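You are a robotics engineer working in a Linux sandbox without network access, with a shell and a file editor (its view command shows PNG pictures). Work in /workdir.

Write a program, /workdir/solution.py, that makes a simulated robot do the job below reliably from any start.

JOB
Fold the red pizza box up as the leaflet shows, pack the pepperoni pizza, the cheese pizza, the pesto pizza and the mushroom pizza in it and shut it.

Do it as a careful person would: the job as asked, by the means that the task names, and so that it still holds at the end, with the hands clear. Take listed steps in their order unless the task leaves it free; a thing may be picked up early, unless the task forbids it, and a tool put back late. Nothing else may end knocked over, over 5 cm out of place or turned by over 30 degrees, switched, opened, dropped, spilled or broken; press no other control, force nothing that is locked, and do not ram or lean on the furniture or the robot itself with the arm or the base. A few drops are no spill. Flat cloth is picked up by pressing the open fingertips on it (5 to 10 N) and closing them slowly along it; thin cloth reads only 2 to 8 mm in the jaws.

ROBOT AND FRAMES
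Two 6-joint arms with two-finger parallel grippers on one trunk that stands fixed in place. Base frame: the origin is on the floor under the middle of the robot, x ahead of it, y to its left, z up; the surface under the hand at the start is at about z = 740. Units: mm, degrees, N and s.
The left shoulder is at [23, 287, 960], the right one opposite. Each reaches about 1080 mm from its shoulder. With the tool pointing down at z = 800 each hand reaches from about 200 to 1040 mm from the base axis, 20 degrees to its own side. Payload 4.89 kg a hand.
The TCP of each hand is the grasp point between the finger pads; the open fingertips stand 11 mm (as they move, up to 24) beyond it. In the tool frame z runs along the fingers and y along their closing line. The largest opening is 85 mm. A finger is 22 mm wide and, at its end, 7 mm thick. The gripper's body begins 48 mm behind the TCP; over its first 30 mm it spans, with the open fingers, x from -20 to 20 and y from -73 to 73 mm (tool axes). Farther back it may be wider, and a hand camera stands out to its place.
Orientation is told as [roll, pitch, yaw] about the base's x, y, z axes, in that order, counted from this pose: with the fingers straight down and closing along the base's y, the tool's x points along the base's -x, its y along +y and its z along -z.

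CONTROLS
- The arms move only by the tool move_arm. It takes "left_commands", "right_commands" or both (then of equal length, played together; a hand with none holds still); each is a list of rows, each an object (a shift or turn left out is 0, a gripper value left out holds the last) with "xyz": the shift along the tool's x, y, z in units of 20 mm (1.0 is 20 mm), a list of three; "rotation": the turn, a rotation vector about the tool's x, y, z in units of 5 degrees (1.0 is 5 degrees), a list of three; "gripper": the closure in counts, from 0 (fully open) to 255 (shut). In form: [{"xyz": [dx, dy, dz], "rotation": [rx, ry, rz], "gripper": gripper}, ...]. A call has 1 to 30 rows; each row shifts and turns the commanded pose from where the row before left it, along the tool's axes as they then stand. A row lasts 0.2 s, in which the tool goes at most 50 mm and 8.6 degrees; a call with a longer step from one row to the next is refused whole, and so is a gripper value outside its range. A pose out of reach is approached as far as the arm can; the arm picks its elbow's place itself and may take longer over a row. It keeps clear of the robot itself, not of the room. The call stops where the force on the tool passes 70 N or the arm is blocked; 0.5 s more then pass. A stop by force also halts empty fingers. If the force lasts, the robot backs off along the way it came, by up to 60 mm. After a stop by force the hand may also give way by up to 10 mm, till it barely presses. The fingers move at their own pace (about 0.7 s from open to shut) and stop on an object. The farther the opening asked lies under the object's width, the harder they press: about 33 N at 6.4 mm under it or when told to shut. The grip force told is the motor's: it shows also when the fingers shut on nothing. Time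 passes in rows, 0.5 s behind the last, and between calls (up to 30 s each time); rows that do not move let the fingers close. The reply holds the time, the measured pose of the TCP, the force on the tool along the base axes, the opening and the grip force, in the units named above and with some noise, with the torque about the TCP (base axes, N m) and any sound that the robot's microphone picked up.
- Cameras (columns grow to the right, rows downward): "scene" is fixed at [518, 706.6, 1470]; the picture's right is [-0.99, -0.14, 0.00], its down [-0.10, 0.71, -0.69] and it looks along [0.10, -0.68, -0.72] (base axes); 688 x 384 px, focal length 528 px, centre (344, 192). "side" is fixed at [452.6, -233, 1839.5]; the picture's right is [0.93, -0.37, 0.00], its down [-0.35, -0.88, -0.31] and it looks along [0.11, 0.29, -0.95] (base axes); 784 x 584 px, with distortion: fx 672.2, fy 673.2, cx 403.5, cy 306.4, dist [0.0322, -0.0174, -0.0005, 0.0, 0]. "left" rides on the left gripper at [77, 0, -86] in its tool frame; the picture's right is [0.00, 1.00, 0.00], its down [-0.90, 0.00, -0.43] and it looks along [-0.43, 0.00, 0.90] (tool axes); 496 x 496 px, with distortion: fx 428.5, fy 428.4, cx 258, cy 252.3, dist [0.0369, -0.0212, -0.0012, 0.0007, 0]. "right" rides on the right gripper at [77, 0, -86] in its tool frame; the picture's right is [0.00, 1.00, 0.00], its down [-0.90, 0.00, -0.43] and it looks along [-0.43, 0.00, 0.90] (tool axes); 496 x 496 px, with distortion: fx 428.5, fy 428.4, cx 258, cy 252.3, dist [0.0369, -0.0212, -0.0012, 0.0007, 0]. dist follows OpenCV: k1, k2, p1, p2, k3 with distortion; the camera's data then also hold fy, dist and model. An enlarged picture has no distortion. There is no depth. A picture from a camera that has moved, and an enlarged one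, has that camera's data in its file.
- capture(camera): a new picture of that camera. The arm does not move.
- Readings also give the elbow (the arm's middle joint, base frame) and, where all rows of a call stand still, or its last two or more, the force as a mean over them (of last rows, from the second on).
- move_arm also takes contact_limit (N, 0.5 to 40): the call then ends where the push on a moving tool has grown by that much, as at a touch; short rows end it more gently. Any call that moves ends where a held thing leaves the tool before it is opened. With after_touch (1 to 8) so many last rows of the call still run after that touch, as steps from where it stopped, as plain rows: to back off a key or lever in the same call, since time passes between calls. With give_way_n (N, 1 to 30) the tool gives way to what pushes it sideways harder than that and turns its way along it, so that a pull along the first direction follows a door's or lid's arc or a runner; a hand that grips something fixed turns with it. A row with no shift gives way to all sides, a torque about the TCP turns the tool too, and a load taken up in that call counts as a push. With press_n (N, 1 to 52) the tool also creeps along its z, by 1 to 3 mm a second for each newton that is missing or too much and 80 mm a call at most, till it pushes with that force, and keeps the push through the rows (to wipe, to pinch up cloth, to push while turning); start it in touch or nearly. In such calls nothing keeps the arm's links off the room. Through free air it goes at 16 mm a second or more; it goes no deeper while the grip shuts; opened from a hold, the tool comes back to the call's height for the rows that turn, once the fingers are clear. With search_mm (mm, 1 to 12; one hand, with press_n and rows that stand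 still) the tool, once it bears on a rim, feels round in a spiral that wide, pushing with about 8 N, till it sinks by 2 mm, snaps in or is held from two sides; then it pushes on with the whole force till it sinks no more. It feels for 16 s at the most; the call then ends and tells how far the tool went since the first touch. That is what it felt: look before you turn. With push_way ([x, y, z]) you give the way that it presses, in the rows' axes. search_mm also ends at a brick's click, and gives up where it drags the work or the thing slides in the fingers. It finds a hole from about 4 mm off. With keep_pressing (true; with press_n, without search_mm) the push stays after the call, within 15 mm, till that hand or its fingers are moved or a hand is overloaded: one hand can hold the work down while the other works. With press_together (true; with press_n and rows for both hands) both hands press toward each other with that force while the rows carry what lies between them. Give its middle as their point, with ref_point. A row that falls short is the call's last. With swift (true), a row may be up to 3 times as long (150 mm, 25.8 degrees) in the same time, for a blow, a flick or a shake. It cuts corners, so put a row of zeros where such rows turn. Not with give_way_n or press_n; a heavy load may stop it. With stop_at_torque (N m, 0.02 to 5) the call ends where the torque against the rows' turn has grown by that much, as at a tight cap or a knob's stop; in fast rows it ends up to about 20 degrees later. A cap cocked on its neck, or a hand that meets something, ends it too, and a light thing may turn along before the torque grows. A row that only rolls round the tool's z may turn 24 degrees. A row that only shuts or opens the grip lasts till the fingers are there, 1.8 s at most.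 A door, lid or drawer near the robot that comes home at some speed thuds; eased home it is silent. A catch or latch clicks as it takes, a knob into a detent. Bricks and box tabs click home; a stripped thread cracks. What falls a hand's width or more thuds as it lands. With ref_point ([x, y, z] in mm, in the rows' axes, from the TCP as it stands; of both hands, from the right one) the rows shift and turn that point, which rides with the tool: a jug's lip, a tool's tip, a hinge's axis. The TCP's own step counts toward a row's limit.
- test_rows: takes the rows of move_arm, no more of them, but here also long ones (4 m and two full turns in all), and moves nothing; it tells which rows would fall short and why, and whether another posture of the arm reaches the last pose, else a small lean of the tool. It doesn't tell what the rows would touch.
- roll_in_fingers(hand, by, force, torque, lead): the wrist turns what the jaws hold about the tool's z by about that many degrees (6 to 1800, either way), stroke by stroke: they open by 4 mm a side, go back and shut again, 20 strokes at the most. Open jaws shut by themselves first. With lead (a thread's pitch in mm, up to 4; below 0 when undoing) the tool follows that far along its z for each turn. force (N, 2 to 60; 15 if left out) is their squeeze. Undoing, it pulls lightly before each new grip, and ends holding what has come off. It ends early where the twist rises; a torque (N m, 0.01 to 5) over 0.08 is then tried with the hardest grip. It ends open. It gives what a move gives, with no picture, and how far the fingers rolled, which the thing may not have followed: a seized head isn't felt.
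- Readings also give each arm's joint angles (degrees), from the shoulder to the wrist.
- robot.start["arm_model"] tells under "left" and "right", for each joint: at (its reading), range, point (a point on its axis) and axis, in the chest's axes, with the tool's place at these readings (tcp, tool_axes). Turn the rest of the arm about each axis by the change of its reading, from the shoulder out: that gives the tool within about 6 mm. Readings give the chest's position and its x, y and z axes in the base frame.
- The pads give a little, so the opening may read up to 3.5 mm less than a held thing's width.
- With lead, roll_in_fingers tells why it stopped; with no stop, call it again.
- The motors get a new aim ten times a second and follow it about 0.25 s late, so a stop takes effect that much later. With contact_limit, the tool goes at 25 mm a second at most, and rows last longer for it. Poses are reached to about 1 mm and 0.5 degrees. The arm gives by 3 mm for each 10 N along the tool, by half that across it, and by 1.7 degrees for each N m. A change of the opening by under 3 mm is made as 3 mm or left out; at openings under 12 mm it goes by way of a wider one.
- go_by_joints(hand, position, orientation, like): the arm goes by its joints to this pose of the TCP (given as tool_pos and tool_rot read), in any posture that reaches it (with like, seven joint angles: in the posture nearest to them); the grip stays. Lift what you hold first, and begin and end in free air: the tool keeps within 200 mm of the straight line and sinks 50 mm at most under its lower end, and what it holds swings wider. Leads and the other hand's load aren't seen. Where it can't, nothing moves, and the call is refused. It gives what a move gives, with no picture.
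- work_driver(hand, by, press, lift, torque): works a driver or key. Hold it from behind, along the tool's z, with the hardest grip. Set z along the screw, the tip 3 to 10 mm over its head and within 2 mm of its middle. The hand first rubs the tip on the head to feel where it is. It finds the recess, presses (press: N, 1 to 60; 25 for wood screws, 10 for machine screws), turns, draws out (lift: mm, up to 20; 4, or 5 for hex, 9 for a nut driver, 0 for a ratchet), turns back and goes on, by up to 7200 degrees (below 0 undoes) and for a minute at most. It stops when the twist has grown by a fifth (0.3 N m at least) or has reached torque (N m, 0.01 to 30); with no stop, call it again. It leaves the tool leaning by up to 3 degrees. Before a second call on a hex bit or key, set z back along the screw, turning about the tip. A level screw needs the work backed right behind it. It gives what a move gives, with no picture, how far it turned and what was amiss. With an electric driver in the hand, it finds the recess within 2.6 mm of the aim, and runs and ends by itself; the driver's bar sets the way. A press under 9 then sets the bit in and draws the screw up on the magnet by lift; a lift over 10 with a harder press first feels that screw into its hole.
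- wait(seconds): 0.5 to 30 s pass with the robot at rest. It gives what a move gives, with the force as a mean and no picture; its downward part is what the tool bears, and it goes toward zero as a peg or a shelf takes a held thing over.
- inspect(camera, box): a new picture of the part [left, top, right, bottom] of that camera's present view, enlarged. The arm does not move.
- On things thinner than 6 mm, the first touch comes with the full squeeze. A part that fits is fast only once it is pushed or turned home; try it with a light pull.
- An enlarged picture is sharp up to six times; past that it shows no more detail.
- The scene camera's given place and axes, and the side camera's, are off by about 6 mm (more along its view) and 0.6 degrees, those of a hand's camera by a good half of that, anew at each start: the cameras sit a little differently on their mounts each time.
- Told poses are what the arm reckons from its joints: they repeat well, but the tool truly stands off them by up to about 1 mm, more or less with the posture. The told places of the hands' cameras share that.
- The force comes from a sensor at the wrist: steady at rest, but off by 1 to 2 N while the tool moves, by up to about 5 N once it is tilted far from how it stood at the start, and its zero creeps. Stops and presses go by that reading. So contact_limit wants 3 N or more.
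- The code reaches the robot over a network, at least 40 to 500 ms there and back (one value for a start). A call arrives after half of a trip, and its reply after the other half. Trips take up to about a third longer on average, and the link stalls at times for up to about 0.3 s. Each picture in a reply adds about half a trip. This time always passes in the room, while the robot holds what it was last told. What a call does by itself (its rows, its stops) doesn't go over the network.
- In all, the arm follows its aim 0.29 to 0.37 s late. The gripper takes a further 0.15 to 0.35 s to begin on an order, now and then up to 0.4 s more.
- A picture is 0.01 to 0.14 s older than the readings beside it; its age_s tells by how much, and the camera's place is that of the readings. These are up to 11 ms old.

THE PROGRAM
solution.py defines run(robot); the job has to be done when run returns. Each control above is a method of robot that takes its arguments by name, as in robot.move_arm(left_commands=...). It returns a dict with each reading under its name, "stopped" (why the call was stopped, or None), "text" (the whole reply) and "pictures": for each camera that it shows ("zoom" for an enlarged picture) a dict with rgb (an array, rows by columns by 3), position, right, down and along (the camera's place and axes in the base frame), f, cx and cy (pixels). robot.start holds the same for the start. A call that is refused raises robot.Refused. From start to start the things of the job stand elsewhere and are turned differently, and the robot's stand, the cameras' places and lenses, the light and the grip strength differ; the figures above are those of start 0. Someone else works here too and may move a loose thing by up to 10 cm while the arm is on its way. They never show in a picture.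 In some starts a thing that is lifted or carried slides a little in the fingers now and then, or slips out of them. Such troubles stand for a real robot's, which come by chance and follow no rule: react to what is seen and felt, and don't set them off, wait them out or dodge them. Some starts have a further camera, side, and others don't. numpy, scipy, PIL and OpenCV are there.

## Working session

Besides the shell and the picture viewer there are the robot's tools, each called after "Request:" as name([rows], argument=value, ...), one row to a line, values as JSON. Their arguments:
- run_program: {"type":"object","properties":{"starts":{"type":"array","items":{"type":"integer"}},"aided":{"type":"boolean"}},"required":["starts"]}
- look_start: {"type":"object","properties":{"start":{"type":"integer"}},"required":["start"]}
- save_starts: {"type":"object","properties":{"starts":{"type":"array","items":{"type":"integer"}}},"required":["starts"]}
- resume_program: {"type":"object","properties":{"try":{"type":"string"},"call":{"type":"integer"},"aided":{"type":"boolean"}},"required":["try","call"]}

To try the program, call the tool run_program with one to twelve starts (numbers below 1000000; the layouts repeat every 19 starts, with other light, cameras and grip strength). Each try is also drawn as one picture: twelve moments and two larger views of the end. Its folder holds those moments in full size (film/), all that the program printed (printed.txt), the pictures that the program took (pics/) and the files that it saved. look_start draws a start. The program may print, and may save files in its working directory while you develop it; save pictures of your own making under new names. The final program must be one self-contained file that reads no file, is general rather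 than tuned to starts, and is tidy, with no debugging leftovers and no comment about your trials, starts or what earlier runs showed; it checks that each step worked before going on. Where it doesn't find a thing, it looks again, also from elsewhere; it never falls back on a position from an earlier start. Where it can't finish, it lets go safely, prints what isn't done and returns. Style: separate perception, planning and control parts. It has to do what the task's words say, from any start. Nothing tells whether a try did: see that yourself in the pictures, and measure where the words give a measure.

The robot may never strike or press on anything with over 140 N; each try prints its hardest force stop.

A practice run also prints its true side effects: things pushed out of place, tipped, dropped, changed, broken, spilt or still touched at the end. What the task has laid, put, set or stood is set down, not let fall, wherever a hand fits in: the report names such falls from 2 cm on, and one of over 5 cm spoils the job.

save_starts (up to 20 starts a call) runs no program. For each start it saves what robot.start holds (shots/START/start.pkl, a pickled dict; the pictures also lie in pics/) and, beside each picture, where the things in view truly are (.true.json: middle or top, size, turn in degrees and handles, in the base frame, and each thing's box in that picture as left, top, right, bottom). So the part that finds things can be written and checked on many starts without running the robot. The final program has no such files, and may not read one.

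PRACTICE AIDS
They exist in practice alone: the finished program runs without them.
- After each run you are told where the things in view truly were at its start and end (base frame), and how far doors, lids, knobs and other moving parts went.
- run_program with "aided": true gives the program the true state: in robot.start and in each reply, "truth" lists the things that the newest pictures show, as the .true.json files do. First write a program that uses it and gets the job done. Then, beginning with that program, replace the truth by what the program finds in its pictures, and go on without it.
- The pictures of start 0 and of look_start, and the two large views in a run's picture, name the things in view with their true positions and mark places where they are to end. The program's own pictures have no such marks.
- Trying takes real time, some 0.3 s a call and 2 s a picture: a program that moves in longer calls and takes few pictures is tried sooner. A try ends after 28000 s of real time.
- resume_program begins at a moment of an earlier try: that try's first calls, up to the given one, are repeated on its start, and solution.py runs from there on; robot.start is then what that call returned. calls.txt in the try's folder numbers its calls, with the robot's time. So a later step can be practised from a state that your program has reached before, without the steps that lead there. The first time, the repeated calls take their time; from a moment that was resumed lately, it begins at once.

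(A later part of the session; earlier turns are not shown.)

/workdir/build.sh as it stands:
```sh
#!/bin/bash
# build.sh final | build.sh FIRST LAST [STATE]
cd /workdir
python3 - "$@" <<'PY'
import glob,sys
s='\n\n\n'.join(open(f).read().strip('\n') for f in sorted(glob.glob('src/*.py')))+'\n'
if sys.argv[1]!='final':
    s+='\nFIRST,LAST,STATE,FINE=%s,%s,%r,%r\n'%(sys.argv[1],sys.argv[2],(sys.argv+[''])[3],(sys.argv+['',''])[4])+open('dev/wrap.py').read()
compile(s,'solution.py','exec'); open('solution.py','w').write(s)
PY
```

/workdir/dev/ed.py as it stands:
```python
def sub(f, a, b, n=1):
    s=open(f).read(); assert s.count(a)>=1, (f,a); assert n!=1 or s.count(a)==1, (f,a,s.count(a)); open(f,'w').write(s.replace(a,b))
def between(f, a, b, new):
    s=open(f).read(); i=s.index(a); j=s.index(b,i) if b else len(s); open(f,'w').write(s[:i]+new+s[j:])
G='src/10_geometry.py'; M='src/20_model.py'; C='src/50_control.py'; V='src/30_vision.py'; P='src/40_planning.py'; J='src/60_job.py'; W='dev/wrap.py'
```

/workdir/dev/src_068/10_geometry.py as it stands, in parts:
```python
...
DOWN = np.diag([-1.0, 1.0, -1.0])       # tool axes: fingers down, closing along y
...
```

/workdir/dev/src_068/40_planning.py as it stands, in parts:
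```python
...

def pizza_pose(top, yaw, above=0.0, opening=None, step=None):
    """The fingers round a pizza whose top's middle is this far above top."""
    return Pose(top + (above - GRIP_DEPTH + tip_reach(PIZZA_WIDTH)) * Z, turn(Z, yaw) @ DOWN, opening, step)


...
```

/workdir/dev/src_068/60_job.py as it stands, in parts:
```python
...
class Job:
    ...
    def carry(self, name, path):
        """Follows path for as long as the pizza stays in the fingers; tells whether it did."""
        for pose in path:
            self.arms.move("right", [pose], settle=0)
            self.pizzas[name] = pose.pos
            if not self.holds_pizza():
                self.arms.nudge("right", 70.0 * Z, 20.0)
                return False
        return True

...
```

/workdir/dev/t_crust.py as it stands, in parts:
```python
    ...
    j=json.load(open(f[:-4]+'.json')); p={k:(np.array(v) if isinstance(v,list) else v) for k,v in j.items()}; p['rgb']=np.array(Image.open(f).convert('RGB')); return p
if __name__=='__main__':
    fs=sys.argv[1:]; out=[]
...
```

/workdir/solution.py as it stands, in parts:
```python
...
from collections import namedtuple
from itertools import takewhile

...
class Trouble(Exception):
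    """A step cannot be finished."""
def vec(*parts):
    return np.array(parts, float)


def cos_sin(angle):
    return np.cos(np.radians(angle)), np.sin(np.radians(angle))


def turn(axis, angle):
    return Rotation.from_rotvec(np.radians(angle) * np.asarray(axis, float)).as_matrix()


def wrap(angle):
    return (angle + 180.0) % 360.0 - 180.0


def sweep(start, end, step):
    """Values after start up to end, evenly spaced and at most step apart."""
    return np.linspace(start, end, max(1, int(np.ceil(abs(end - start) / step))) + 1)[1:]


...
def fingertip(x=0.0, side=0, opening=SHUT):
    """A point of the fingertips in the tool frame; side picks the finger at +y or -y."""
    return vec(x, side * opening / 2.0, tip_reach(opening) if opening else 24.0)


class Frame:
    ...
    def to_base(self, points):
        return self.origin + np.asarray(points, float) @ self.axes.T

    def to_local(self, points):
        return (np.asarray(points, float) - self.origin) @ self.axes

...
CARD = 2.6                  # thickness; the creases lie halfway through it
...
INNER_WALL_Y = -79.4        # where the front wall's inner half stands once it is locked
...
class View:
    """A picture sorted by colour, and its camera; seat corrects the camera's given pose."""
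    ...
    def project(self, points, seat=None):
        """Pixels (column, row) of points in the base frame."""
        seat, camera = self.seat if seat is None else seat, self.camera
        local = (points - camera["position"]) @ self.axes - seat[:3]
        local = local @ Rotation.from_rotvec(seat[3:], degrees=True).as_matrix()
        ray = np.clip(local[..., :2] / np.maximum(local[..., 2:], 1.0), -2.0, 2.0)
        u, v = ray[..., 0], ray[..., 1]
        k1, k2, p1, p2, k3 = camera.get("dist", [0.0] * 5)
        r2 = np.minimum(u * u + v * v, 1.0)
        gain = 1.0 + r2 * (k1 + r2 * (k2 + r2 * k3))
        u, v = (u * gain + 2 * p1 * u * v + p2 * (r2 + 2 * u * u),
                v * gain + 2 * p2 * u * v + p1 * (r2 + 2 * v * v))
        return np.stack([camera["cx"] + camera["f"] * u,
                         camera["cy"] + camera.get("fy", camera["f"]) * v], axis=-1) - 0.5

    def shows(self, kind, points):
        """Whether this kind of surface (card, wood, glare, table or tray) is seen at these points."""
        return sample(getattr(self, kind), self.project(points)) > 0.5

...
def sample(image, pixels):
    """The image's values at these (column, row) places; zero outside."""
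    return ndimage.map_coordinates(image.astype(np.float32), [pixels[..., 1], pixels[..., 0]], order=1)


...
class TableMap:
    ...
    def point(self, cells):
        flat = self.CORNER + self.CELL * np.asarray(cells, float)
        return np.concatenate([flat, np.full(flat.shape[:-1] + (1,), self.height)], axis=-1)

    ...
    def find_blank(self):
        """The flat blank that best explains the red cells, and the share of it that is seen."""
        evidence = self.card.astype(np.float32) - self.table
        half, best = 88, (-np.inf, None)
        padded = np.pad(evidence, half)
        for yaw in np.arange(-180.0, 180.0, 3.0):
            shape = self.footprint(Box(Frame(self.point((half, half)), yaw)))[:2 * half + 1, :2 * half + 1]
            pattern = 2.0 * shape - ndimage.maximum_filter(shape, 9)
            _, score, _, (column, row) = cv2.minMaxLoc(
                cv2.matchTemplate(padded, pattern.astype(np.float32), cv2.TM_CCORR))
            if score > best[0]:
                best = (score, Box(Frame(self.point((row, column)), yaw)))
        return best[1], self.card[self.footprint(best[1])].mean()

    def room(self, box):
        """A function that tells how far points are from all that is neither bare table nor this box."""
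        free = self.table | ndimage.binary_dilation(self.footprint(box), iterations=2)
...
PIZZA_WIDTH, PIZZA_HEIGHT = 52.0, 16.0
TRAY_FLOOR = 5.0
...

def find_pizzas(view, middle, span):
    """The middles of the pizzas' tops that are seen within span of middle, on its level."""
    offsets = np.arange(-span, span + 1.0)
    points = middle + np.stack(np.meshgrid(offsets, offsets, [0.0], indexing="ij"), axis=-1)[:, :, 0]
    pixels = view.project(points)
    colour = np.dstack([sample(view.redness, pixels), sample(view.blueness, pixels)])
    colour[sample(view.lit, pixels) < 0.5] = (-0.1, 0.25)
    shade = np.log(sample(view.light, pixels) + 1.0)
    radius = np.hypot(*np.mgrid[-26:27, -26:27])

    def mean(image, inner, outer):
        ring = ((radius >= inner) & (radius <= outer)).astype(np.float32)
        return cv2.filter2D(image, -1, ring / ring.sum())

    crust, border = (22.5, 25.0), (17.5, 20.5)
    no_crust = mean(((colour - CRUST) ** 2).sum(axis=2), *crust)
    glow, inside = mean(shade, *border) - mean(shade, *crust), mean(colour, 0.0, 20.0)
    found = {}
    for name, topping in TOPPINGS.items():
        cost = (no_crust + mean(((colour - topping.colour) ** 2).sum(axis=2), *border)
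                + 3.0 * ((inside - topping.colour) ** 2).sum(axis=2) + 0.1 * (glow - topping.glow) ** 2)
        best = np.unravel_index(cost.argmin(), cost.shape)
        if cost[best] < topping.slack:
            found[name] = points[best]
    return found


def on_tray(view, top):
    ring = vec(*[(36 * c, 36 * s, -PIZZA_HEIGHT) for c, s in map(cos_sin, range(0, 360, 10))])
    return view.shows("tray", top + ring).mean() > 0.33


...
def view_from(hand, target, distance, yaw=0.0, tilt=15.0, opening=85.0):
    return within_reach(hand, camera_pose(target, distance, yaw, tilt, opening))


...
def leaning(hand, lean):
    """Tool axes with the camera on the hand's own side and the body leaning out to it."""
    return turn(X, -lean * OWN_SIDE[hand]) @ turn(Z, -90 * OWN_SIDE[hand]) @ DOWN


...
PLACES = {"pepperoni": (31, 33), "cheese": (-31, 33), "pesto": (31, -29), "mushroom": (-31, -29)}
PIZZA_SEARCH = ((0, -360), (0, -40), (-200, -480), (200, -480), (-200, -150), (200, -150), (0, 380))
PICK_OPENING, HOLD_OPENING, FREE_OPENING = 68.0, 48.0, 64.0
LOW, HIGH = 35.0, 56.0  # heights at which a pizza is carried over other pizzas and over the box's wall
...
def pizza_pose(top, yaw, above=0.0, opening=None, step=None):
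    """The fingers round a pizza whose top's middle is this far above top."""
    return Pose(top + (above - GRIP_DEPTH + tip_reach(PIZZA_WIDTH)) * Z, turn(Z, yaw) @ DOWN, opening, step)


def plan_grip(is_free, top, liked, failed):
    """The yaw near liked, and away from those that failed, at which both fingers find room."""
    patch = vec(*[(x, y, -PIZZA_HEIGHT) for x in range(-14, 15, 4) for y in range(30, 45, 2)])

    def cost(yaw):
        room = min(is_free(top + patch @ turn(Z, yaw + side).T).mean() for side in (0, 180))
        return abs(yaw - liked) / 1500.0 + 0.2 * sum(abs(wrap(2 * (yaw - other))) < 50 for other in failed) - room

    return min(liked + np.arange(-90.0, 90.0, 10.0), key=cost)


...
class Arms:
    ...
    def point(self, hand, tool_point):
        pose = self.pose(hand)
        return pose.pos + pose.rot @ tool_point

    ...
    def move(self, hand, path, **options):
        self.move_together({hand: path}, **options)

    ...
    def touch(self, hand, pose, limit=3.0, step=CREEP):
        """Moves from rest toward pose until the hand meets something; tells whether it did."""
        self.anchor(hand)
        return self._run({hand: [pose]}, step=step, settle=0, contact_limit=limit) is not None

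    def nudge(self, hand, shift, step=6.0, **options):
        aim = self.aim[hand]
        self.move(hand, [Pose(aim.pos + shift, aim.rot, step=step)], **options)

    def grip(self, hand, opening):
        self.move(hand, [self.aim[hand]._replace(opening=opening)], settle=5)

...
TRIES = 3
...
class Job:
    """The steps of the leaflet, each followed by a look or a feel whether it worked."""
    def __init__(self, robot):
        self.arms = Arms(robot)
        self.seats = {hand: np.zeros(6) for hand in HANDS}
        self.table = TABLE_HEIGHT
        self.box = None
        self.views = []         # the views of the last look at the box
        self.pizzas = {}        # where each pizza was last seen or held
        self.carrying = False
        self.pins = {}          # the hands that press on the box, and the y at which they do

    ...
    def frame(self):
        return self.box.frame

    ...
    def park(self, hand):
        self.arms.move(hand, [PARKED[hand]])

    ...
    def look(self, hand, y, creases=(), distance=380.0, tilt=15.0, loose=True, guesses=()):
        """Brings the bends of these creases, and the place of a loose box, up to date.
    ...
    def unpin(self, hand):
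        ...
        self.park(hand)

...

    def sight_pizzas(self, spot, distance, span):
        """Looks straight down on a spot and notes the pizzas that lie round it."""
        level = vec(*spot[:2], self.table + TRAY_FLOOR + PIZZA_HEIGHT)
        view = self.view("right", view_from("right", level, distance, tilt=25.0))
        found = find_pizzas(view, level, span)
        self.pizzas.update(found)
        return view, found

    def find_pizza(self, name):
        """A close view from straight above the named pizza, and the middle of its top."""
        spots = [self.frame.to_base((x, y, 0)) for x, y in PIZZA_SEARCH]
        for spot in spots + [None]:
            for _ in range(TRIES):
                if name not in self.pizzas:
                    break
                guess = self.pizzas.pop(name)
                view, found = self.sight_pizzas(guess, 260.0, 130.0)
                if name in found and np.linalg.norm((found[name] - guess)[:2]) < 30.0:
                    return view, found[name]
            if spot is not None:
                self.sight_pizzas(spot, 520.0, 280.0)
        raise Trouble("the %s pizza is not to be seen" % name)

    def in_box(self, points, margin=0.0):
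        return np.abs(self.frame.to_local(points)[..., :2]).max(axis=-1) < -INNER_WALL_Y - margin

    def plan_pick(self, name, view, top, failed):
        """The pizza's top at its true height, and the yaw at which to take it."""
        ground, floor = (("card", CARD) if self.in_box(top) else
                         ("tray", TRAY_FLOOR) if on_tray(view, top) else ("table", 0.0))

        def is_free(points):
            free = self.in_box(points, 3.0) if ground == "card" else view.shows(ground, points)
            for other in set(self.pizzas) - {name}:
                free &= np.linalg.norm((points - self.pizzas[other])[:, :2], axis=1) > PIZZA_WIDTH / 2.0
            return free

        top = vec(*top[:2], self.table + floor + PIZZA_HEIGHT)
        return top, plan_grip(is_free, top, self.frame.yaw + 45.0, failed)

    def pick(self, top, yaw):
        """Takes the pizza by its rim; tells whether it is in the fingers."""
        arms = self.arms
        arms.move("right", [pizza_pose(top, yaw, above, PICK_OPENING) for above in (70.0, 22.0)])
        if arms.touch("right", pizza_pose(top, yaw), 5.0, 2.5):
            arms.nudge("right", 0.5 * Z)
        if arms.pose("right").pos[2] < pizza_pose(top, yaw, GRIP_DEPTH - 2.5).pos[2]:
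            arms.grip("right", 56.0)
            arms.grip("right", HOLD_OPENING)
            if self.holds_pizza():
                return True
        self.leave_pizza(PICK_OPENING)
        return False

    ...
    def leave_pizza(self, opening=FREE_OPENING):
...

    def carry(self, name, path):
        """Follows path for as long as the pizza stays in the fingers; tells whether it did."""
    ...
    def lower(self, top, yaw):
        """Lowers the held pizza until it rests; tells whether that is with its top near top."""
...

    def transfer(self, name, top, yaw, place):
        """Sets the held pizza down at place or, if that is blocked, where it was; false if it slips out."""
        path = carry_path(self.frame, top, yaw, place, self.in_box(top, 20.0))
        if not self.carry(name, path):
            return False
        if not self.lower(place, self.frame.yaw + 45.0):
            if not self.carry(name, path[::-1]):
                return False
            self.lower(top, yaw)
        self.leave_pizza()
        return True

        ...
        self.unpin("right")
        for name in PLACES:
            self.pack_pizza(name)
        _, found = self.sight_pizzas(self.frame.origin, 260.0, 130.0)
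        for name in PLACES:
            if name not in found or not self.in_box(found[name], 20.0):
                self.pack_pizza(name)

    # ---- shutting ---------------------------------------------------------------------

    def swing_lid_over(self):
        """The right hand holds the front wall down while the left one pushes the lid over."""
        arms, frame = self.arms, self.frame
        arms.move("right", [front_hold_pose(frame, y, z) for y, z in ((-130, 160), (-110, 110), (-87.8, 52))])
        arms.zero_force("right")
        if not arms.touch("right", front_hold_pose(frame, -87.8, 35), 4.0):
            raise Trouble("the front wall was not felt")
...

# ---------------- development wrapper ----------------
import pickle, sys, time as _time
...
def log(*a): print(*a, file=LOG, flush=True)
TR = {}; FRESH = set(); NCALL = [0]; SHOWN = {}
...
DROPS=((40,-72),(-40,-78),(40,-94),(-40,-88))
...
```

View /workdir/dev/m.png

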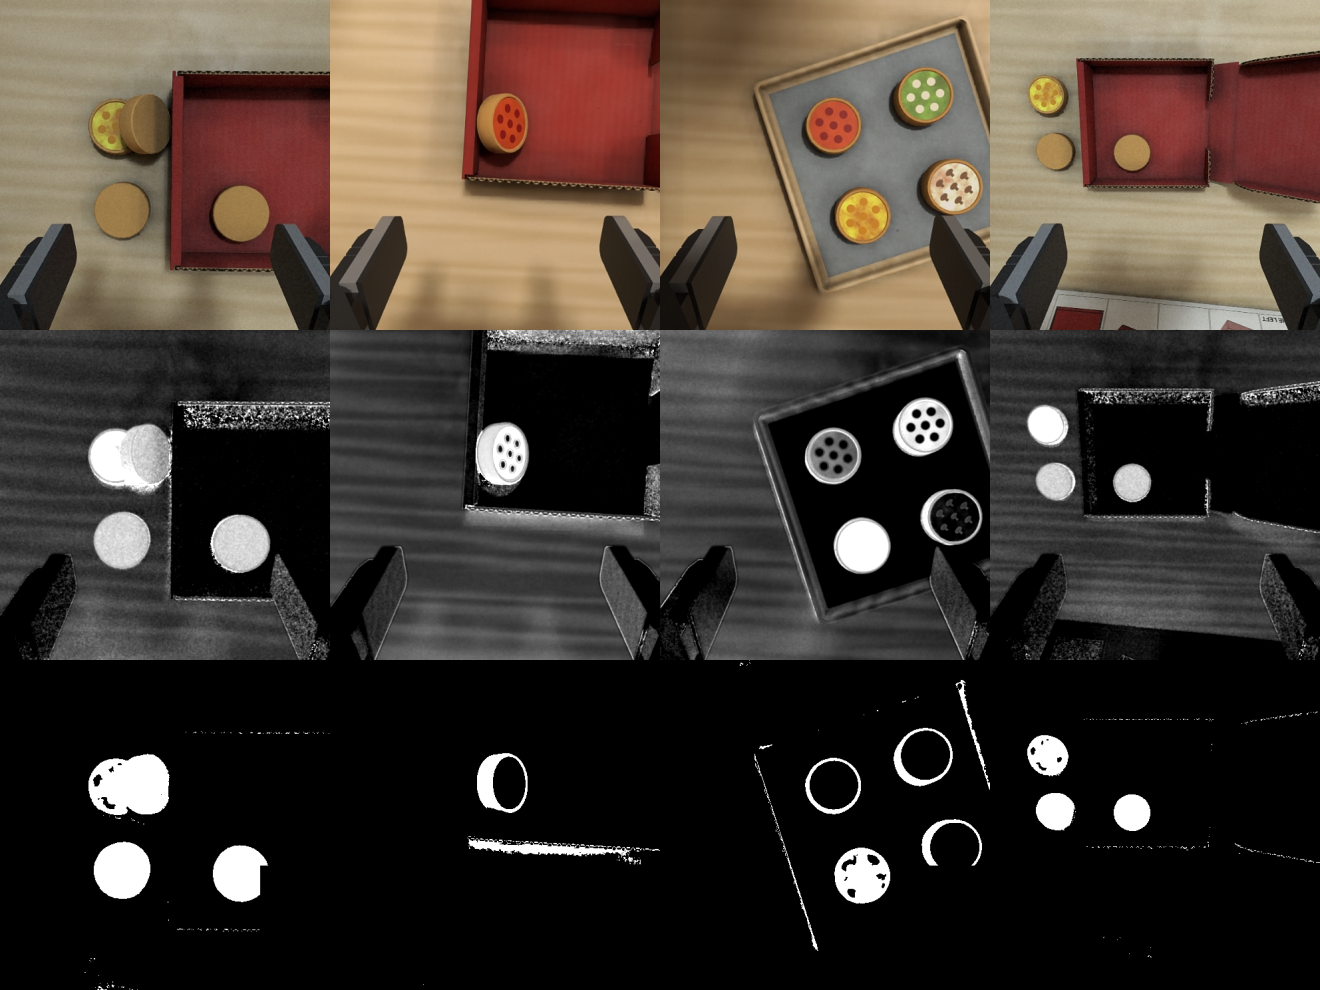

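```bash
cd /workdir && PYTHONPATH=dev python3 - <<'E'
from ed import *
# ---- perception
sub(V,'''def find_pizzas(view, middle, span):
    """The middles of the pizzas' tops that are seen within span of middle, on its level."""
    offsets = np.arange(-span, span + 1.0)
    points = middle + np.stack(np.meshgrid(offsets, offsets, [0.0], indexing="ij"), axis=-1)[:, :, 0]
    pixels''','''# How a pizza lies: the middle of its top, whether the topping is up, its tilt, and the yaw of the tilt's axis.
Lie = namedtuple("Lie", "top upright tilt axis", defaults=(True, 0, 0))


def level_grid(middle, span):
    offsets = np.arange(-span, span + 1.0)
    return middle + np.stack(np.meshgrid(offsets, offsets, [0.0], indexing="ij"), axis=-1)[:, :, 0]


def find_pizzas(view, middle, span):
    """The pizzas that lie topping up within span of middle, with their tops on its level."""
    points = level_grid(middle, span)
    pixels''')
sub(V,'''            found[name] = points[best]
    return found
''','''            found[name] = Lie(points[best])
    return found


def find_stray(view, middle, span, others):
    """A pizza that leans, stands on its rim or lies face down, told by its crust's outline; or None."""
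    points, radius = level_grid(middle, span), PIZZA_WIDTH / 2.0
    crusty = np.clip((-view.blueness - 0.05) / 0.06, 0.0, 1.0) * (view.lit & (view.redness < 0.25))
    crust = sample(crusty, view.project(points))
    for other in others:
        crust[apart(points, other) < radius + 2.0] = 0.3
    cells, best = level_grid(np.zeros(3), 35.0), (0.45, None)
    for tilt, axis in [(0, 0), *product((40, 52, 62, 72, 82, 90), range(-45, 135, 10))]:
        (c, s), (along, across, _) = cos_sin(tilt), np.abs(cells @ turn(Z, axis)).transpose(2, 0, 1)
        shape = (along <= radius) & (across <= c * np.sqrt(np.abs(radius ** 2 - along ** 2)) + s * PIZZA_HEIGHT / 2.0)
        inner, outer = (shape ^ grow(shape, iterations=3) for grow in (ndimage.binary_erosion, ndimage.binary_dilation))
        score = cv2.filter2D(crust, -1, inner / inner.sum() - outer / outer.sum())
        if score.max() > best[0]:
            best = (score.max(), Lie(points.reshape(-1, 3)[score.argmax()], False, tilt, axis))
    return best[1]
''')
sub(G,"from itertools import takewhile","from itertools import product, takewhile")
sub(G,'''def sweep(''','''def apart(points, other):
    """The distance as seen from above."""
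    return np.linalg.norm((points - other)[..., :2], axis=-1)


def sweep(''')
# ---- planning
between(P,'def plan_grip(',None,'''def place_of(frame, name):
    return frame.to_base((*PLACES[name], CARD + PIZZA_HEIGHT))


def next_pizza(frame, pizzas, astray):
    """The pizza to move next, if any, and whether its place is free of the others."""
    todo = [name for name in PLACES
            if name == astray or name not in pizzas or apart(pizzas[name], place_of(frame, name)) > OFF_PLACE]
    todo.sort(key=lambda name: name != astray)
    for name in todo:
        if all(apart(pizzas[other], place_of(frame, name)) > PIZZA_WIDTH for other in set(pizzas) - {name}):
            return name, True
    return next(iter(todo), None), False


def plan_grip(is_free, top, liked, play, failed):
    """The yaw within play of liked, and away from those that failed, at which both fingers find room."""
    patch = vec(*[(x, y, -PIZZA_HEIGHT) for x in range(-14, 15, 4) for y in range(30, 45, 2)])

    def cost(yaw):
        room = min(is_free(top + patch @ turn(Z, yaw + side).T).mean() for side in (0, 180))
        return abs(yaw - liked) / 1500.0 + 0.2 * sum(abs(wrap(2 * (yaw - other))) < 50 for other in failed) - room

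    return min(liked + sweep(-play, play, 10.0), key=cost)


def carry_path(frame, top, yaw, place, inside):
    """Takes a pizza to above its place, high only where it has to clear the front wall."""
    def at(point, bottom, turned):
        return pizza_pose(vec(*point[:2], frame.origin[2] + PIZZA_HEIGHT), turned, bottom, step=25.0)

    placed = frame.yaw + 45.0
    gate = frame.to_base((frame.to_local(place)[0], -140, 0))
    if frame.to_local(top)[1] > -140:
        height = LOW if inside else HIGH
        return [at(top, height, yaw), at(place, height, placed)]
    return [at(top, LOW, yaw), at(gate, LOW, placed), at(gate, HIGH, placed), at(place, HIGH, placed)]


def turning_pose(frame, spot, height, lean, flank=0, opening=None):
    """The fingers, leaning toward the box, across a pizza whose middle is at this height over spot.

    flank (+1, -1) shifts the pizza to one side of the pads, so that they stay off the table.
    """
    return frame.place((*spot[:2], height), leaning("left", lean),
                       fingertip(6.0 * flank, 0, PIZZA_WIDTH) - 3.5 * Z, opening, 25.0)
''')
sub(P,'''PIZZA_SEARCH =''','''OFF_PLACE = 6.0         # how far from its place a packed pizza may lie
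ASIDE = vec(0, -150, 0)     # bare table before the box, where the front wall lay
PIZZA_SEARCH =''')
# ---- job
sub(J,'''        self.carrying = False
        self.pins''','''        self.astray = None      # the pizza that was reached for and is not yet set in its place
        self.carrying = False
        self.pins''')
between(J,'    def sight_pizzas(','    def pick(','''    def sight_pizzas(self, spot, distance, span):
        """Looks straight down on a spot and notes the pizzas that lie round it."""
        level = vec(*spot[:2], self.table + TRAY_FLOOR + PIZZA_HEIGHT)
        view = self.view("right", view_from("right", level, distance, tilt=25.0))
        found = find_pizzas(view, level, span)
        self.pizzas.update({name: lie.top for name, lie in found.items()})
        if self.astray and self.astray not in found:
            others = [top for name, top in self.pizzas.items() if name != self.astray]
            if lie := find_stray(view, level, span, others):
                found[self.astray], self.pizzas[self.astray] = lie, lie.top
        return view, found

    def find_pizza(self, name):
        """A close view from straight above the named pizza, and how it lies."""
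        spots = [self.frame.to_base((x, y, 0)) for x, y in PIZZA_SEARCH]
        for spot in spots + [None]:
            for _ in range(TRIES):
                if name not in self.pizzas:
                    break
                guess = self.pizzas.pop(name)
                view, found = self.sight_pizzas(guess, 260.0, 130.0)
                if name in found and apart(found[name].top, guess) < (30.0 if found[name].upright else 15.0):
                    return view, found[name]
            if spot is not None:
                self.sight_pizzas(spot, 520.0, 280.0)
        raise Trouble("the %s pizza is not to be seen" % name)

    def in_box(self, points, margin=0.0):
        return np.abs(self.frame.to_local(points)[..., :2]).max(axis=-1) < -INNER_WALL_Y - margin

    def plan_pick(self, name, view, lie, liked, failed):
        """The pizza's top at its true height, and the yaw at which to take it: along its axis if it leans."""
        ground, floor = (("card", CARD) if self.in_box(lie.top) else
                         ("tray", TRAY_FLOOR) if on_tray(view, lie.top) else ("table", 0.0))

        def is_free(points):
            free = self.in_box(points, 3.0) if ground == "card" else view.shows(ground, points)
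            for other in set(self.pizzas) - {name}:
                free &= apart(points, self.pizzas[other]) > PIZZA_WIDTH / 2.0
            return free

        top = vec(*lie.top[:2], self.table + floor + PIZZA_HEIGHT)
        if lie.tilt:
            return top + 12.0 * Z, plan_grip(is_free, top, lie.axis - 90.0, 15.0, failed)
        return top, plan_grip(is_free, top, self.frame.yaw + liked, 90.0, failed)

''')
between(J,'    def transfer(','    # ---- shutting','''    def transfer(self, name, top, yaw):
        """Sets the held pizza down in its place or, if that is blocked, where it was."""
        place = place_of(self.frame, name)
        path = carry_path(self.frame, top, yaw, place, self.in_box(top, 20.0))
        if not self.carry(name, path):
            return
        if self.lower(place, self.frame.yaw + 45.0):
            self.astray = None
            del self.pizzas[name]
        elif self.carry(name, path[::-1]):
            self.lower(top, yaw)
        self.leave_pizza()

    def set_aside(self, name, top, yaw, tilt):
        """Sets the held pizza down before the box, leaning it if it would stay on its rim."""
        lean, height = -50.0 if tilt > 65 else 0.0, HIGH + PIZZA_WIDTH / 2.0 * (tilt > 0) + PIZZA_HEIGHT / 2.0
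        if self.carry(name, [pizza_pose(top, yaw, height - 8.0, step=25.0), turning_pose(self.frame, ASIDE, height, 0),
                             turning_pose(self.frame, ASIDE, height - 20.0, lean)]):
            self.arms.touch("right", turning_pose(self.frame, ASIDE, 5.0, lean))
            self.leave_pizza()

    def turn_over(self, name, top):
        """Stands a face-down pizza on its rim, takes a new hold and lays it on its back."""
        arms, at = self.arms, partial(turning_pose, self.frame, self.frame.to_local(top))
        flat, standing = PIZZA_HEIGHT / 2.0, PIZZA_WIDTH / 2.0
        arms.move("right", [at(height, 35, 1, FREE_OPENING) for height in (120.0, standing)])
        for start, end, flank in ((flat, standing, 1), (standing, flat, -1)):
            arms.move("right", [at(standing, 35, flank)])
            arms.touch("right", at(start, 35, flank), 5.0)
            arms.grip("right", 56.0)
            arms.grip("right", HOLD_OPENING)
            if not self.carry(name, [at(standing + 7.0, lean, flank) for lean in (35, -10, -55)]):
                return
            arms.touch("right", at(end - 3.0, -55, flank))
            arms.grip("right", 58.0)
        self.leave_pizza()

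    def move_pizza(self, name, free, failed):
        """Takes the pizza one step on: to its place, or aside if that is taken or its topping is not up."""
        view, lie = self.find_pizza(name)
        if name != self.astray and apart(lie.top, place_of(self.frame, name)) <= OFF_PLACE:
            return
        self.astray = name
        if not lie.upright and not lie.tilt and apart(lie.top, self.frame.to_base(ASIDE)) < 10.0:
            self.turn_over(name, lie.top)
            return
        ready = free and lie.upright
        top, yaw = self.plan_pick(name, view, lie, 45.0 if ready else -45.0, failed)
        if not self.pick(top, yaw):
            failed.append(yaw)
            return
        failed.clear()
        if ready:
            self.transfer(name, top, yaw)
        else:
            self.set_aside(name, top, yaw, lie.tilt)

    def pack(self):
        """Moves pizzas until each was set down in its place and is seen to lie there."""
        self.park("left")
        self.unpin("right")
        failed = []
        for _ in range(8 * len(PLACES)):
            self.look("right", 20, [], 420.0)
            self.sight_pizzas(self.frame.origin, 260.0, 130.0)
            name, free = next_pizza(self.frame, self.pizzas, self.astray)
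            if name is None:
                return
            self.move_pizza(name, free, failed)
        raise Trouble("the %s pizza could not be packed" % name)

''')
sub(G,"from itertools import","from functools import partial\nfrom itertools import")
E
./build.sh final; cat > dev/t_stray.py <<'E'
import sys,json,glob,time
import numpy as np, cv2
from PIL import Image, ImageDraw
src=open('/workdir/solution.py').read().split('# ---------------- development')[0].replace("    return best[1]\n\n\ndef on_tray","    SC[:]=[best[0]]\n    return best[1]\n\n\ndef on_tray").replace("(0.45, None)","(0.0, None)")
SC=[]; exec(src)
def load(f):
    j=json.load(open(f[:-4]+'.json')); p={k:(np.array(v) if isinstance(v,list) else v) for k,v in j.items()}; p['rgb']=np.array(Image.open(f).convert('RGB')); return p
def go(f):
    p=load(f); v=View(p,np.zeros(6)); d=v.axes@vec(0,-0.158,1); mid=p['position']+d*(761-p['position'][2])/d[2]
    span=130. if p['position'][2]<1100 else 280.
    found=find_pizzas(v,mid,span); t=time.time(); lie=find_stray(v,mid,span,[l.top for l in found.values()])
    return p,v,found,lie,SC[0],time.time()-t
if __name__=='__main__':
  for f in sys.argv[1:]:
    p,v,found,lie,sc,t=go(f); print(f[5:],list(found),np.round(lie.top),lie.tilt,lie.axis,round(sc,2),round(t,2))
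E
python3 dev/t_stray.py runs/069_start18/pics/{323,325,339,341,343,352,354,368,370,372,386}_right.png runs/068_start211/pics/{331,333,344,346,348,350,352,354,359,361}_right.png; python3 -c "
import pickle;s=pickle.load(open('/workdir/shots/100/start.pkl','rb'));print([j['range'] for j in s['arm_model']['right']['joints']] if 'joints' in s['arm_model']['right'] else s['arm_model']['right'].keys())"
```

```text
069_start18/pics/323_right.png ['pepperoni', 'cheese', 'pesto', 'mushroom'] [ 712. -229.  761.] 90 15 0.16 1.36
069_start18/pics/325_right.png ['pepperoni', 'cheese', 'pesto'] [ 622. -315.  761.] 40 -35 0.48 0.36
069_start18/pics/339_right.png [] [632.  16. 761.] 0 0 0.8 0.36
069_start18/pics/341_right.png [] [630.  18. 761.] 0 0 0.74 1.32
069_start18/pics/343_right.png ['cheese', 'pesto', 'mushroom'] [ 643. -395.  761.] 40 85 0.28 0.37
069_start18/pics/352_right.png ['cheese'] [629.  18. 761.] 0 0 0.75 1.35
069_start18/pics/354_right.png ['pesto', 'mushroom'] [ 618. -317.  761.] 40 -5 0.19 0.35
069_start18/pics/368_right.png ['cheese'] [632.  15. 761.] 0 0 0.79 0.36
069_start18/pics/370_right.png ['cheese'] [629.  18. 761.] 0 0 0.77 1.36
069_start18/pics/372_right.png ['mushroom'] [ 617. -315.  761.] 40 -5 0.15 0.36
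069_start18/pics/386_right.png ['cheese'] [627. -92. 761.] 0 0 0.78 0.33
068_start211/pics/331_right.png ['pepperoni', 'cheese', 'pesto', 'mushroom'] [ 381. -347.  761.] 90 15 0.27 1.36
068_start211/pics/333_right.png ['pepperoni', 'cheese', 'pesto'] [ 506. -359.  761.] 40 95 0.43 0.34
068_start211/pics/344_right.png [] [624. -20. 761.] 40 -15 0.69 1.31
068_start211/pics/346_right.png ['pepperoni'] [622. -23. 761.] 40 -15 0.25 0.37
068_start211/pics/348_right.png [] [621. -19. 761.] 52 5 0.68 0.37
068_start211/pics/350_right.png ['cheese', 'pesto', 'mushroom'] [ 385. -346.  761.] 90 15 0.29 1.38
068_start211/pics/352_right.png [] [622. -19. 761.] 52 -5 0.69 1.27
068_start211/pics/354_right.png ['cheese', 'pesto', 'mushroom'] [ 380. -348.  761.] 90 15 0.27 1.32
068_start211/pics/359_right.png ['pesto', 'mushroom'] [624. -18. 761.] 62 -15 0.56 1.3
068_start211/pics/361_right.png ['cheese', 'mushroom'] [ 428. -379.  761.] 40 35 0.66 1.37
dict_keys(['at', 'range', 'point', 'axis', 'slides', 'tcp', 'tool_axes'])
```

```bash
cd /workdir && cat > dev/x_drop.py <<'E'

_carry0 = Job.carry
def carry(self, name, path):
    if len(path) == 4 and name in DROPS:
        y, v = DROPS.pop(name); arms = self.arms
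        if not _carry0(self, name, path[:3]): return False
        at = lambda yy, op=None, step=25.: path[2]._replace(pos=path[2].pos + self.frame.axes @ vec(0, yy + 140, 0), opening=op, step=step)
        if v: arms.move("right", [at(y - 2 * v, None, v), at(y + 3 * v, 56., v)], settle=0)
        else: arms.move("right", [at(y)]); arms.grip("right", 55.0)
        self.pizzas[name] = path[3].pos; self.carrying = False
        arms.nudge("right", 70 * Z, 20.)
        log('DROPPED', name, y, v)
        return False
    return _carry0(self, name, path)
Job.carry = carry
_fp0 = Job.find_pizza
def find_pizza(self, name):
    view, lie = _fp0(self, name); t = TR[name + ' pizza']
    log('LIE', name, self.frame.to_local(lie.top), *lie[1:], 'true', self.frame.to_local(t['centre']), t.get('tilt'))
    return view, lie
Job.find_pizza = find_pizza
E
cat > xdrop.sh <<'E'
#!/bin/bash
cd /workdir; ./build.sh 9 9 $1; echo "DROPS=dict(zip(PLACES,$2))" >> solution.py; cat dev/x_drop.py >> solution.py
E
chmod +x xdrop.sh; ./xdrop.sh 066_start18 "((-72,0),(-94,0),(-80,25),(-86,0))"; python3 -c "
import pickle;s=pickle.load(open('/workdir/shots/100/start.pkl','rb'));print(s['arm_model']['right']['range'])"
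```

```text
[[-170.0, 170.0], [-95.0, 112.0], [0.0, 0.0], [2.0, 164.0], [-66.0, 273.0], [-170.0, 170.0], [-175.0, 175.0]]
```

Request:
resume_program(try="066_start18", call=265, aided=true)

```text
start 18: the program ran to its end; ended at 1480 s after 302 calls; force stops 0; side effects: none; picture: runs/070_start18/film.png
truly, at the start (base frame, mm): red pizza box middle [593.0, -28.0, 741.0], turned -29.0 degrees; pepperoni pizza middle [722.0, -379.0, 753.0], turned 104.0 degrees; red pizza box inside top [593.0, -27.0, 743.0], turned -29.0 degrees; cheese pizza middle [701.0, -294.0, 753.0], turned 144.0 degrees; pesto pizza middle [636.0, -400.0, 753.0], turned -176.0 degrees; mushroom pizza middle [615.0, -315.0, 753.0], turned -136.0 degrees; red pizza box left side middle [504.0, 22.0, 741.0], turned to 0.0 degrees (shut 90.0, open 0.0); red pizza box left back ear middle [556.0, 115.0, 741.0], turned to 0.0 degrees (shut 90.0, open 0.0); red pizza box back wall middle [645.0, 65.0, 741.0], turned to -0.0 degrees (shut 90.0, open 0.0); red pizza box front wall middle [540.0, -122.0, 741.0], turned to -0.0 degrees (shut 90.0, open 0.0); red pizza box left front ear middle [450.0, -73.0, 741.0], turned to -0.0 degrees (shut 90.0, open 0.0); red pizza box right side middle [682.0, -78.0, 741.0], turned to 0.0 degrees (shut 90.0, open 0.0); red pizza box wall top middle [528.0, -142.0, 741.0], turned to -0.0 degrees (shut 90.0, open 0.0); red pizza box right back ear middle [734.0, 15.0, 741.0], turned to 0.0 degrees (shut 90.0, open 0.0); red pizza box inner wall middle [517.0, -163.0, 741.0], turned to 0.0 degrees (shut 90.0, open 0.0); red pizza box left lid wing middle [616.0, 202.0, 741.0], turned to 0.0 degrees (shut 90.0, open 0.0)
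truly, at the end (base frame, mm): red pizza box middle [590.0, 40.0, 741.0], turned -1.0 degrees; pepperoni pizza middle [620.0, 72.0, 751.0], turned 171.0 degrees; red pizza box inside top [590.0, 42.0, 743.0], turned -1.0 degrees; cheese pizza middle [558.0, 73.0, 751.0], turned -135.0 degrees; pesto pizza middle [620.0, 11.0, 751.0], turned 147.0 degrees; mushroom pizza middle [557.0, 11.0, 751.0], turned -83.0 degrees; red pizza box wall top middle [589.0, -44.0, 783.0], turned to 90.6 degrees (shut 90.0, open 0.0); red pizza box right lid wing middle [669.0, 210.0, 836.0], turned to 91.4 degrees (shut 90.0, open 0.0); red pizza box right side middle [672.0, 39.0, 762.0], turned to 89.1 degrees (shut 90.0, open 0.0); red pizza box right front ear middle [646.0, -44.0, 762.0], turned to 89.5 degrees (shut 90.0, open 0.0); red pizza box inner wall middle [589.0, -40.0, 762.0], turned to 88.4 degrees (shut 90.0, open 0.0); red pizza box front wall middle [589.0, -47.0, 762.0], turned to 89.3 degrees (shut 90.0, open 0.0); red pizza box lid flap middle [593.0, 279.0, 891.0], turned to 56.0 degrees (shut 90.0, open 0.0); red pizza box right back ear middle [650.0, 123.0, 762.0], turned to 89.3 degrees (shut 90.0, open 0.0); red pizza box lid middle [593.0, 219.0, 822.0], turned to -0.2 degrees (shut 90.0, open 0.0); red pizza box left front ear middle [533.0, -43.0, 762.0], turned to 89.5 degrees (shut 90.0, open 0.0)
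truly, parts that move: red pizza box left side turns from 90 (shut) to 0 (open) degrees: 0 at the start, 0 to 89.1 on the way, 89.1 at the end; red pizza box left back ear turns from 90 (shut) to 0 (open) degrees: 0 at the start, 0 to 90.3 on the way, 90.3 at the end; red pizza box back wall turns from 90 (shut) to 0 (open) degrees: -0 at the start, -0 to 41.3 on the way, 41.2 at the end; red pizza box front wall turns from 90 (shut) to 0 (open) degrees: -0 at the start, -0 to 89.3 on the way, 89.3 at the end; red pizza box left front ear turns from 90 (shut) to 0 (open) degrees: -0 at the start, -0 to 89.5 on the way, 89.5 at the end; red pizza box right side turns from 90 (shut) to 0 (open) degrees: 0 at the start, 0 to 89.1 on the way, 89.1 at the end; red pizza box wall top turns from 90 (shut) to 0 (open) degrees: -0 at the start, -0 to 90.6 on the way, 90.6 at the end; red pizza box right back ear turns from 90 (shut) to 0 (open) degrees: 0 at the start, 0 to 89.3 on the way, 89.3 at the end
The box is folded, packed and shut.
```

```bash
cd /workdir && d=$(ls -d runs/0*_start* | tail -1); grep -E "LIE|DROP|left the|70 N|reach" $d/log.txt | cut -c1-130; grep -m1 -A24 -E "turn_over" $d/log.txt | cut -c1-140
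```

```text
LIE pepperoni [ 137.8 -417.1   21. ] True 0 0 true [ 139.1 -416.8   13. ] 0
DROPPED pepperoni -72 0
LIE pepperoni [ 31.3 -22.6  21. ] False 0 0 true [ 32.4 -22.4  11. ] 180
LIE pepperoni [   1.1 -151.    21. ] False 0 0 true [   0.3 -150.9    8. ] 180
LIE pepperoni [   0.6 -150.5   21. ] True 0 0 true [   0.9 -150.7    8. ] 0
LIE cheese [ 115.4 -331.8   21. ] True 0 0 true [ 116.7 -332.5   13. ] 0
DROPPED cheese -94 0
LIE cheese [ -29.2 -131.4   21. ] False 0 0 true [ -29.  -132.2    8. ] 180
LIE cheese [   0.2 -149.9   21. ] False 0 0 true [  -0.6 -149.7    8. ] 180
LIE cheese [  -0.2 -149.7   21. ] True 0 0 true [  -0.8 -149.9    8. ] 0
LIE cheese [-32.1  33.6  21. ] True 0 0 true [-31.3  32.7  11. ] 0
LIE pesto [  52.8 -438.3   21. ] True 0 0 true [  53.1 -439.1   13. ] 0
DROPPED pesto -80 25
LIE pesto [  29.4 -104.6   21. ] False 62 -5 true [  30.5 -106.3   27. ] 62
LIE pesto [  -2.3 -125.    21. ] True 0 0 true [  -2.2 -124.9    8. ] 0
LIE mushroom [  31.1 -353.6   21. ] True 0 0 true [  31.4 -354.4   13. ] 0
DROPPED mushroom -86 0
LIE mushroom [ -27.5 -146.    21. ] False 0 0 true [ -27.9 -146.3    8. ] 180
LIE mushroom [   0.8 -149.8   21. ] False 0 0 true [  -0.  -150.8    8. ] 180
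LIE mushroom [   1.7 -150.5   21. ] True 0 0 true [   2.1 -150.8    8. ] 0
   310 turn_over r [  -0.8 -159.4   23.6] [ 3.  -1.  -3.6] 64.4 0.2  box [ 1.4 -0.1] 0.1
   311 turn_over r [  -0.8 -159.4   23.7] [ 2.6 -1.2 -3.1] 64.4 0.0  box [ 1.4 -0.1] 0.1
   312 touch r [  -0.5 -160.5    5.7] [ 2.9 -0.8 -2.7] 64.4 0.1  pep [ -0.9  -4.2 -17.3] box [ 1.4 -0.1] 0.1
   313 turn_over r [  -0.5 -159.7    6.1] [ 2.8 -1.  -3. ] 56.4 0.1  box [ 1.4 -0.1] 0.1
   314 turn_over r [  -0.5 -159.6    6.1] [ 2.7 -1.  -2.9] 51.2 16.7  box [ 1.4 -0.1] 0.1
   315 carry r [  -0.4 -159.6   30.7] [ 2.7 -0.7 -4. ] 51.2 17.1  pep [ -0.1  -5.  -17.3] box [ 1.4 -0.1] 0.1
   316 carry r [  -0.3 -155.9   25.8] [ 0.1 -0.9 -2. ] 51.2 17.0  pep [  0.2   9.2 -15.4] box [1.5 0. ] 0.0
   317 carry r [  -0.2 -148.8   23.8] [-1.  -0.4  2.3] 51.2 17.6  pep [ 0.2 17.5 -4.7] box [1.5 0. ] 0.0
   # stopped in row 1 (right hand): the force on the tool changed by as much as was asked; the commanded pose now lies on the row's line, as
   318 touch r [  -0.1 -148.4   16.6] [-1.1 -0.4  3.3] 51.2 16.9  pep [ 0.1 17.1 -4.5] box [1.5 0. ] 0.0
   319 turn_over r [  -0.1 -148.4   16.6] [-0.9 -0.2  2.8] 58.4 0.1  box [1.5 0. ] 0.0
   320 turn_over r [  -0.9 -150.    17.1] [ 3.  -1.6 -2.9] 58.4 0.1  box [ 1.4 -0.1] 0.1
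   321 touch r [  -0.8 -149.9   17.2] [ 2.7 -0.9 -3. ] 58.4 0.1  pep [  1.2 -14.7 -10.8] box [ 1.4 -0.1] 0.1
   322 turn_over r [  -0.7 -150.9   17.2] [ 2.8 -1.1 -3.3] 55.4 0.0  box [ 1.4 -0.1] 0.1
   323 turn_over r [  -0.7 -150.8   17.2] [ 2.9 -1.1 -3.2] 51.2 16.3  box [ 1.4 -0.1] 0.1
   324 carry r [  -0.6 -151.    23.9] [ 2.7 -1.5 -3.7] 51.2 16.3  pep [ -0.1 -13.6 -11.5] box [ 1.4 -0.1] 0.1
   325 carry r [  -0.2 -144.1   27.8] [ 0.1 -0.8 -1.8] 51.2 16.6  pep [ -0.2  -1.6 -17.4] box [ 1.4 -0.1] 0.1
   326 carry r [  -0.  -142.4   34.2] [-0.8 -0.5  2.1] 51.2 16.6  pep [ -0.1  11.1 -14. ] box [1.5 0. ] 0.0
   # stopped in row 2 (right hand): the force on the tool changed by as much as was asked; the commanded pose now lies on the row's line, as
   327 touch r [  -0.8 -142.2    8.3] [-1.  -0.4  3.1] 51.2 17.0  pep [  0.7  10.9 -14.1] box [1.5 0. ] 0.0
   328 turn_over r [  -0.8 -142.2    8.3] [-1.1 -0.4  2.4] 58.4 0.0  box [1.5 0. ] 0.0
   329 leave_pizza r [  -0.8 -142.2    8.3] [-1.1 -0.5  2.3] 64.4 0.0  box [1.5 0. ] 0.0
   330 leave_pizza r [  -0.5 -142.2   78.5] [-0.9 -0.5  2.1] 64.4 0.0  box [1.5 0. ] 0.0
 FIT look err [-1.2  0. ] -0.3  sp [0.2 0.2 0.1] [104] 
LIE pepperoni [   0.6 -150.5   21. ] True 0 0 true [   0.9 -150.7    8. ] 0
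```

```bash
cd /workdir && PYTHONPATH=dev python3 - <<'E'
from ed import *
sub(P,"def pizza_pose(top, yaw, above=0.0, opening=None, step=None):","def pizza_pose(top, yaw, above=0.0, opening=None):")
sub(P,"turn(Z, yaw) @ DOWN, opening, step)","turn(Z, yaw) @ DOWN, opening)")
sub(P,"turned, bottom, step=25.0)","turned, bottom)")
sub(P,"- 3.5 * Z, opening, 25.0)","- 3.5 * Z, opening)")
sub(J,'self.arms.move("right", [pose], settle=0)\n            self.pizzas','self.arms.move("right", [pose], step=25.0, settle=0)\n            self.pizzas')
sub(P,'''def plan_grip(is_free, top, liked, play, failed):
    """The yaw within play of liked, and away from those that failed, at which both fingers find room."""''','''def plan_grip(is_free, top, liked, turns, failed):
    """The yaw, one of these turns from liked and away from those that failed, at which both fingers find room."""''')
sub(P,"min(liked + sweep(-play, play, 10.0), key=cost)","min(liked + vec(*turns), key=cost)")
sub(J,"lie.axis - 90.0, 15.0, failed)","lie.axis - 90.0, (-15, 0, 15), failed)")
sub(J,"self.frame.yaw + liked, 90.0, failed)","self.frame.yaw + liked, range(-90, 90, 10), failed)")
sub(J,"45.0 if ready else -45.0","45.0 if ready else -35.0")
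sub(V,"range(-45, 135, 10)","range(-20, 160, 10)")
between(J,'        lean, height = -50.0','            self.arms.touch("right", turning_pose(self.frame, ASIDE, 5.0','''        at = partial(turning_pose, self.frame, ASIDE)
        lean, bottom = -50.0 if tilt > 65 else 0.0, HIGH + (20.0 if tilt else 0.0)
        middle = bottom + PIZZA_HEIGHT / 2.0
        if self.carry(name, [pizza_pose(vec(*top[:2], self.table + PIZZA_HEIGHT), yaw, bottom),
                             at(middle, 0), at(middle - 25.0, lean)]):
''')
sub(J,'self.arms.touch("right", turning_pose(self.frame, ASIDE, 5.0, lean))','self.arms.touch("right", at(5.0, lean))')
E
d=runs/070_start18; grep -B14 "LIE cheese \[-32" $d/log.txt | cut -c1-150; ls $d/pics/*.png | sed -n 20,44p | tr '\n' ' '
```

```text
   414 pick r [  -1.7 -150.4   21.5] [ 1.1 -1.4 -2.3] 68.3 0.1  che [ -0.5   0.3 -37.5] box [1.4 0.1] 0.0
   415 touch r [  -1.7 -150.4   -0.4] [ 1.2 -1.9 -1.9] 68.3 0.0  che [ -0.5   0.3 -15.6] box [1.4 0.1] 0.0
   416 pick r [  -1.7 -150.4   -0.4] [ 1.  -1.7 -2. ] 56.4 0.1  che [ -0.5   0.3 -15.6] box [1.4 0.1] 0.0
   417 pick r [  -1.8 -150.3   -0.2] [ 1.  -1.6 -1.8] 52.1 19.5  che [  0.5  -0.7 -15.8] box [1.4 0.1] 0.0
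   418 carry r [  -1.3 -150.5   34.3] [ 0.7 -1.5 -2.8] 52.1 20.0  che [  0.2  -0.7 -15.3] box [1.5 0.2] -0.1
   419 carry r [ -32.  -140.3   34.4] [ 1.2 -1.4 -2.1] 52.1 19.7  che [ -0.3  -0.3 -15.4] box [1.5 0.2] -0.1
   420 carry r [ -32.4 -140.5   55.7] [ 0.7 -1.4 -2.3] 52.1 19.7  che [  0.1  -0.1 -15.7] box [1.5 0.2] -0.1
   421 carry r [-32.8  32.7  55.1] [ 0.7 -1.7 -2.1] 52.1 20.3  che [ -0.1  -0.2 -15.1] box [1.5 0.2] -0.1
   422 touch r [-31.5  33.   15.5] [ 0.9 -1.9 -1.8] 52.1 19.9  che [ -0.4  -0.5 -15.5] box [1.5 0.2] -0.1
   # stopped in row 11 (right hand): the force on the tool changed by as much as was asked; the commanded pose now lies on the row's line, as far alon
   423 touch r [-32.9  32.9   3. ] [ 1.  -1.2 -1.6] 52.1 20.1  che [  0.   -0.4 -16. ] box [1.5 0.2] -0.1
   424 leave_pizza r [-32.9  32.9   3. ] [ 1.  -1.3 -2.1] 63.7 0.1  box [1.5 0.2] -0.1
   425 leave_pizza r [-33.   32.7  72.2] [ 0.6 -1.7 -2.3] 63.7 0.1  box [1.5 0.2] -0.1
 FIT look err [-1.5 -0.5] 0.2  sp [0.1 0.1 0.1] [130] 
LIE cheese [-32.1  33.6  21. ] True 0 0 true [-31.3  32.7  11. ] 0
runs/070_start18/pics/424_right.png runs/070_start18/pics/437_right.png runs/070_start18/pics/439_right.png runs/070_start18/pics/441_right.png runs/070_start18/pics/465_right.png runs/070_start18/pics/467_right.png runs/070_start18/pics/469_right.png runs/070_start18/pics/484_right.png runs/070_start18/pics/486_right.png runs/070_start18/pics/488_right.png runs/070_start18/pics/490_right.png runs/070_start18/pics/492_right.png runs/070_start18/pics/494_right.png runs/070_start18/pics/496_right.png runs/070_start18/pics/498_right.png runs/070_start18/pics/509_right.png runs/070_start18/pics/512_right.png runs/070_start18/pics/514_right.png runs/070_start18/pics/526_right.png runs/070_start18/pics/528_right.png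 runs/070_start18/pics/530_right.png runs/070_start18/pics/543_right.png runs/070_start18/pics/545_right.png runs/070_start18/pics/547_right.png runs/070_start18/pics/559_right.png 
```

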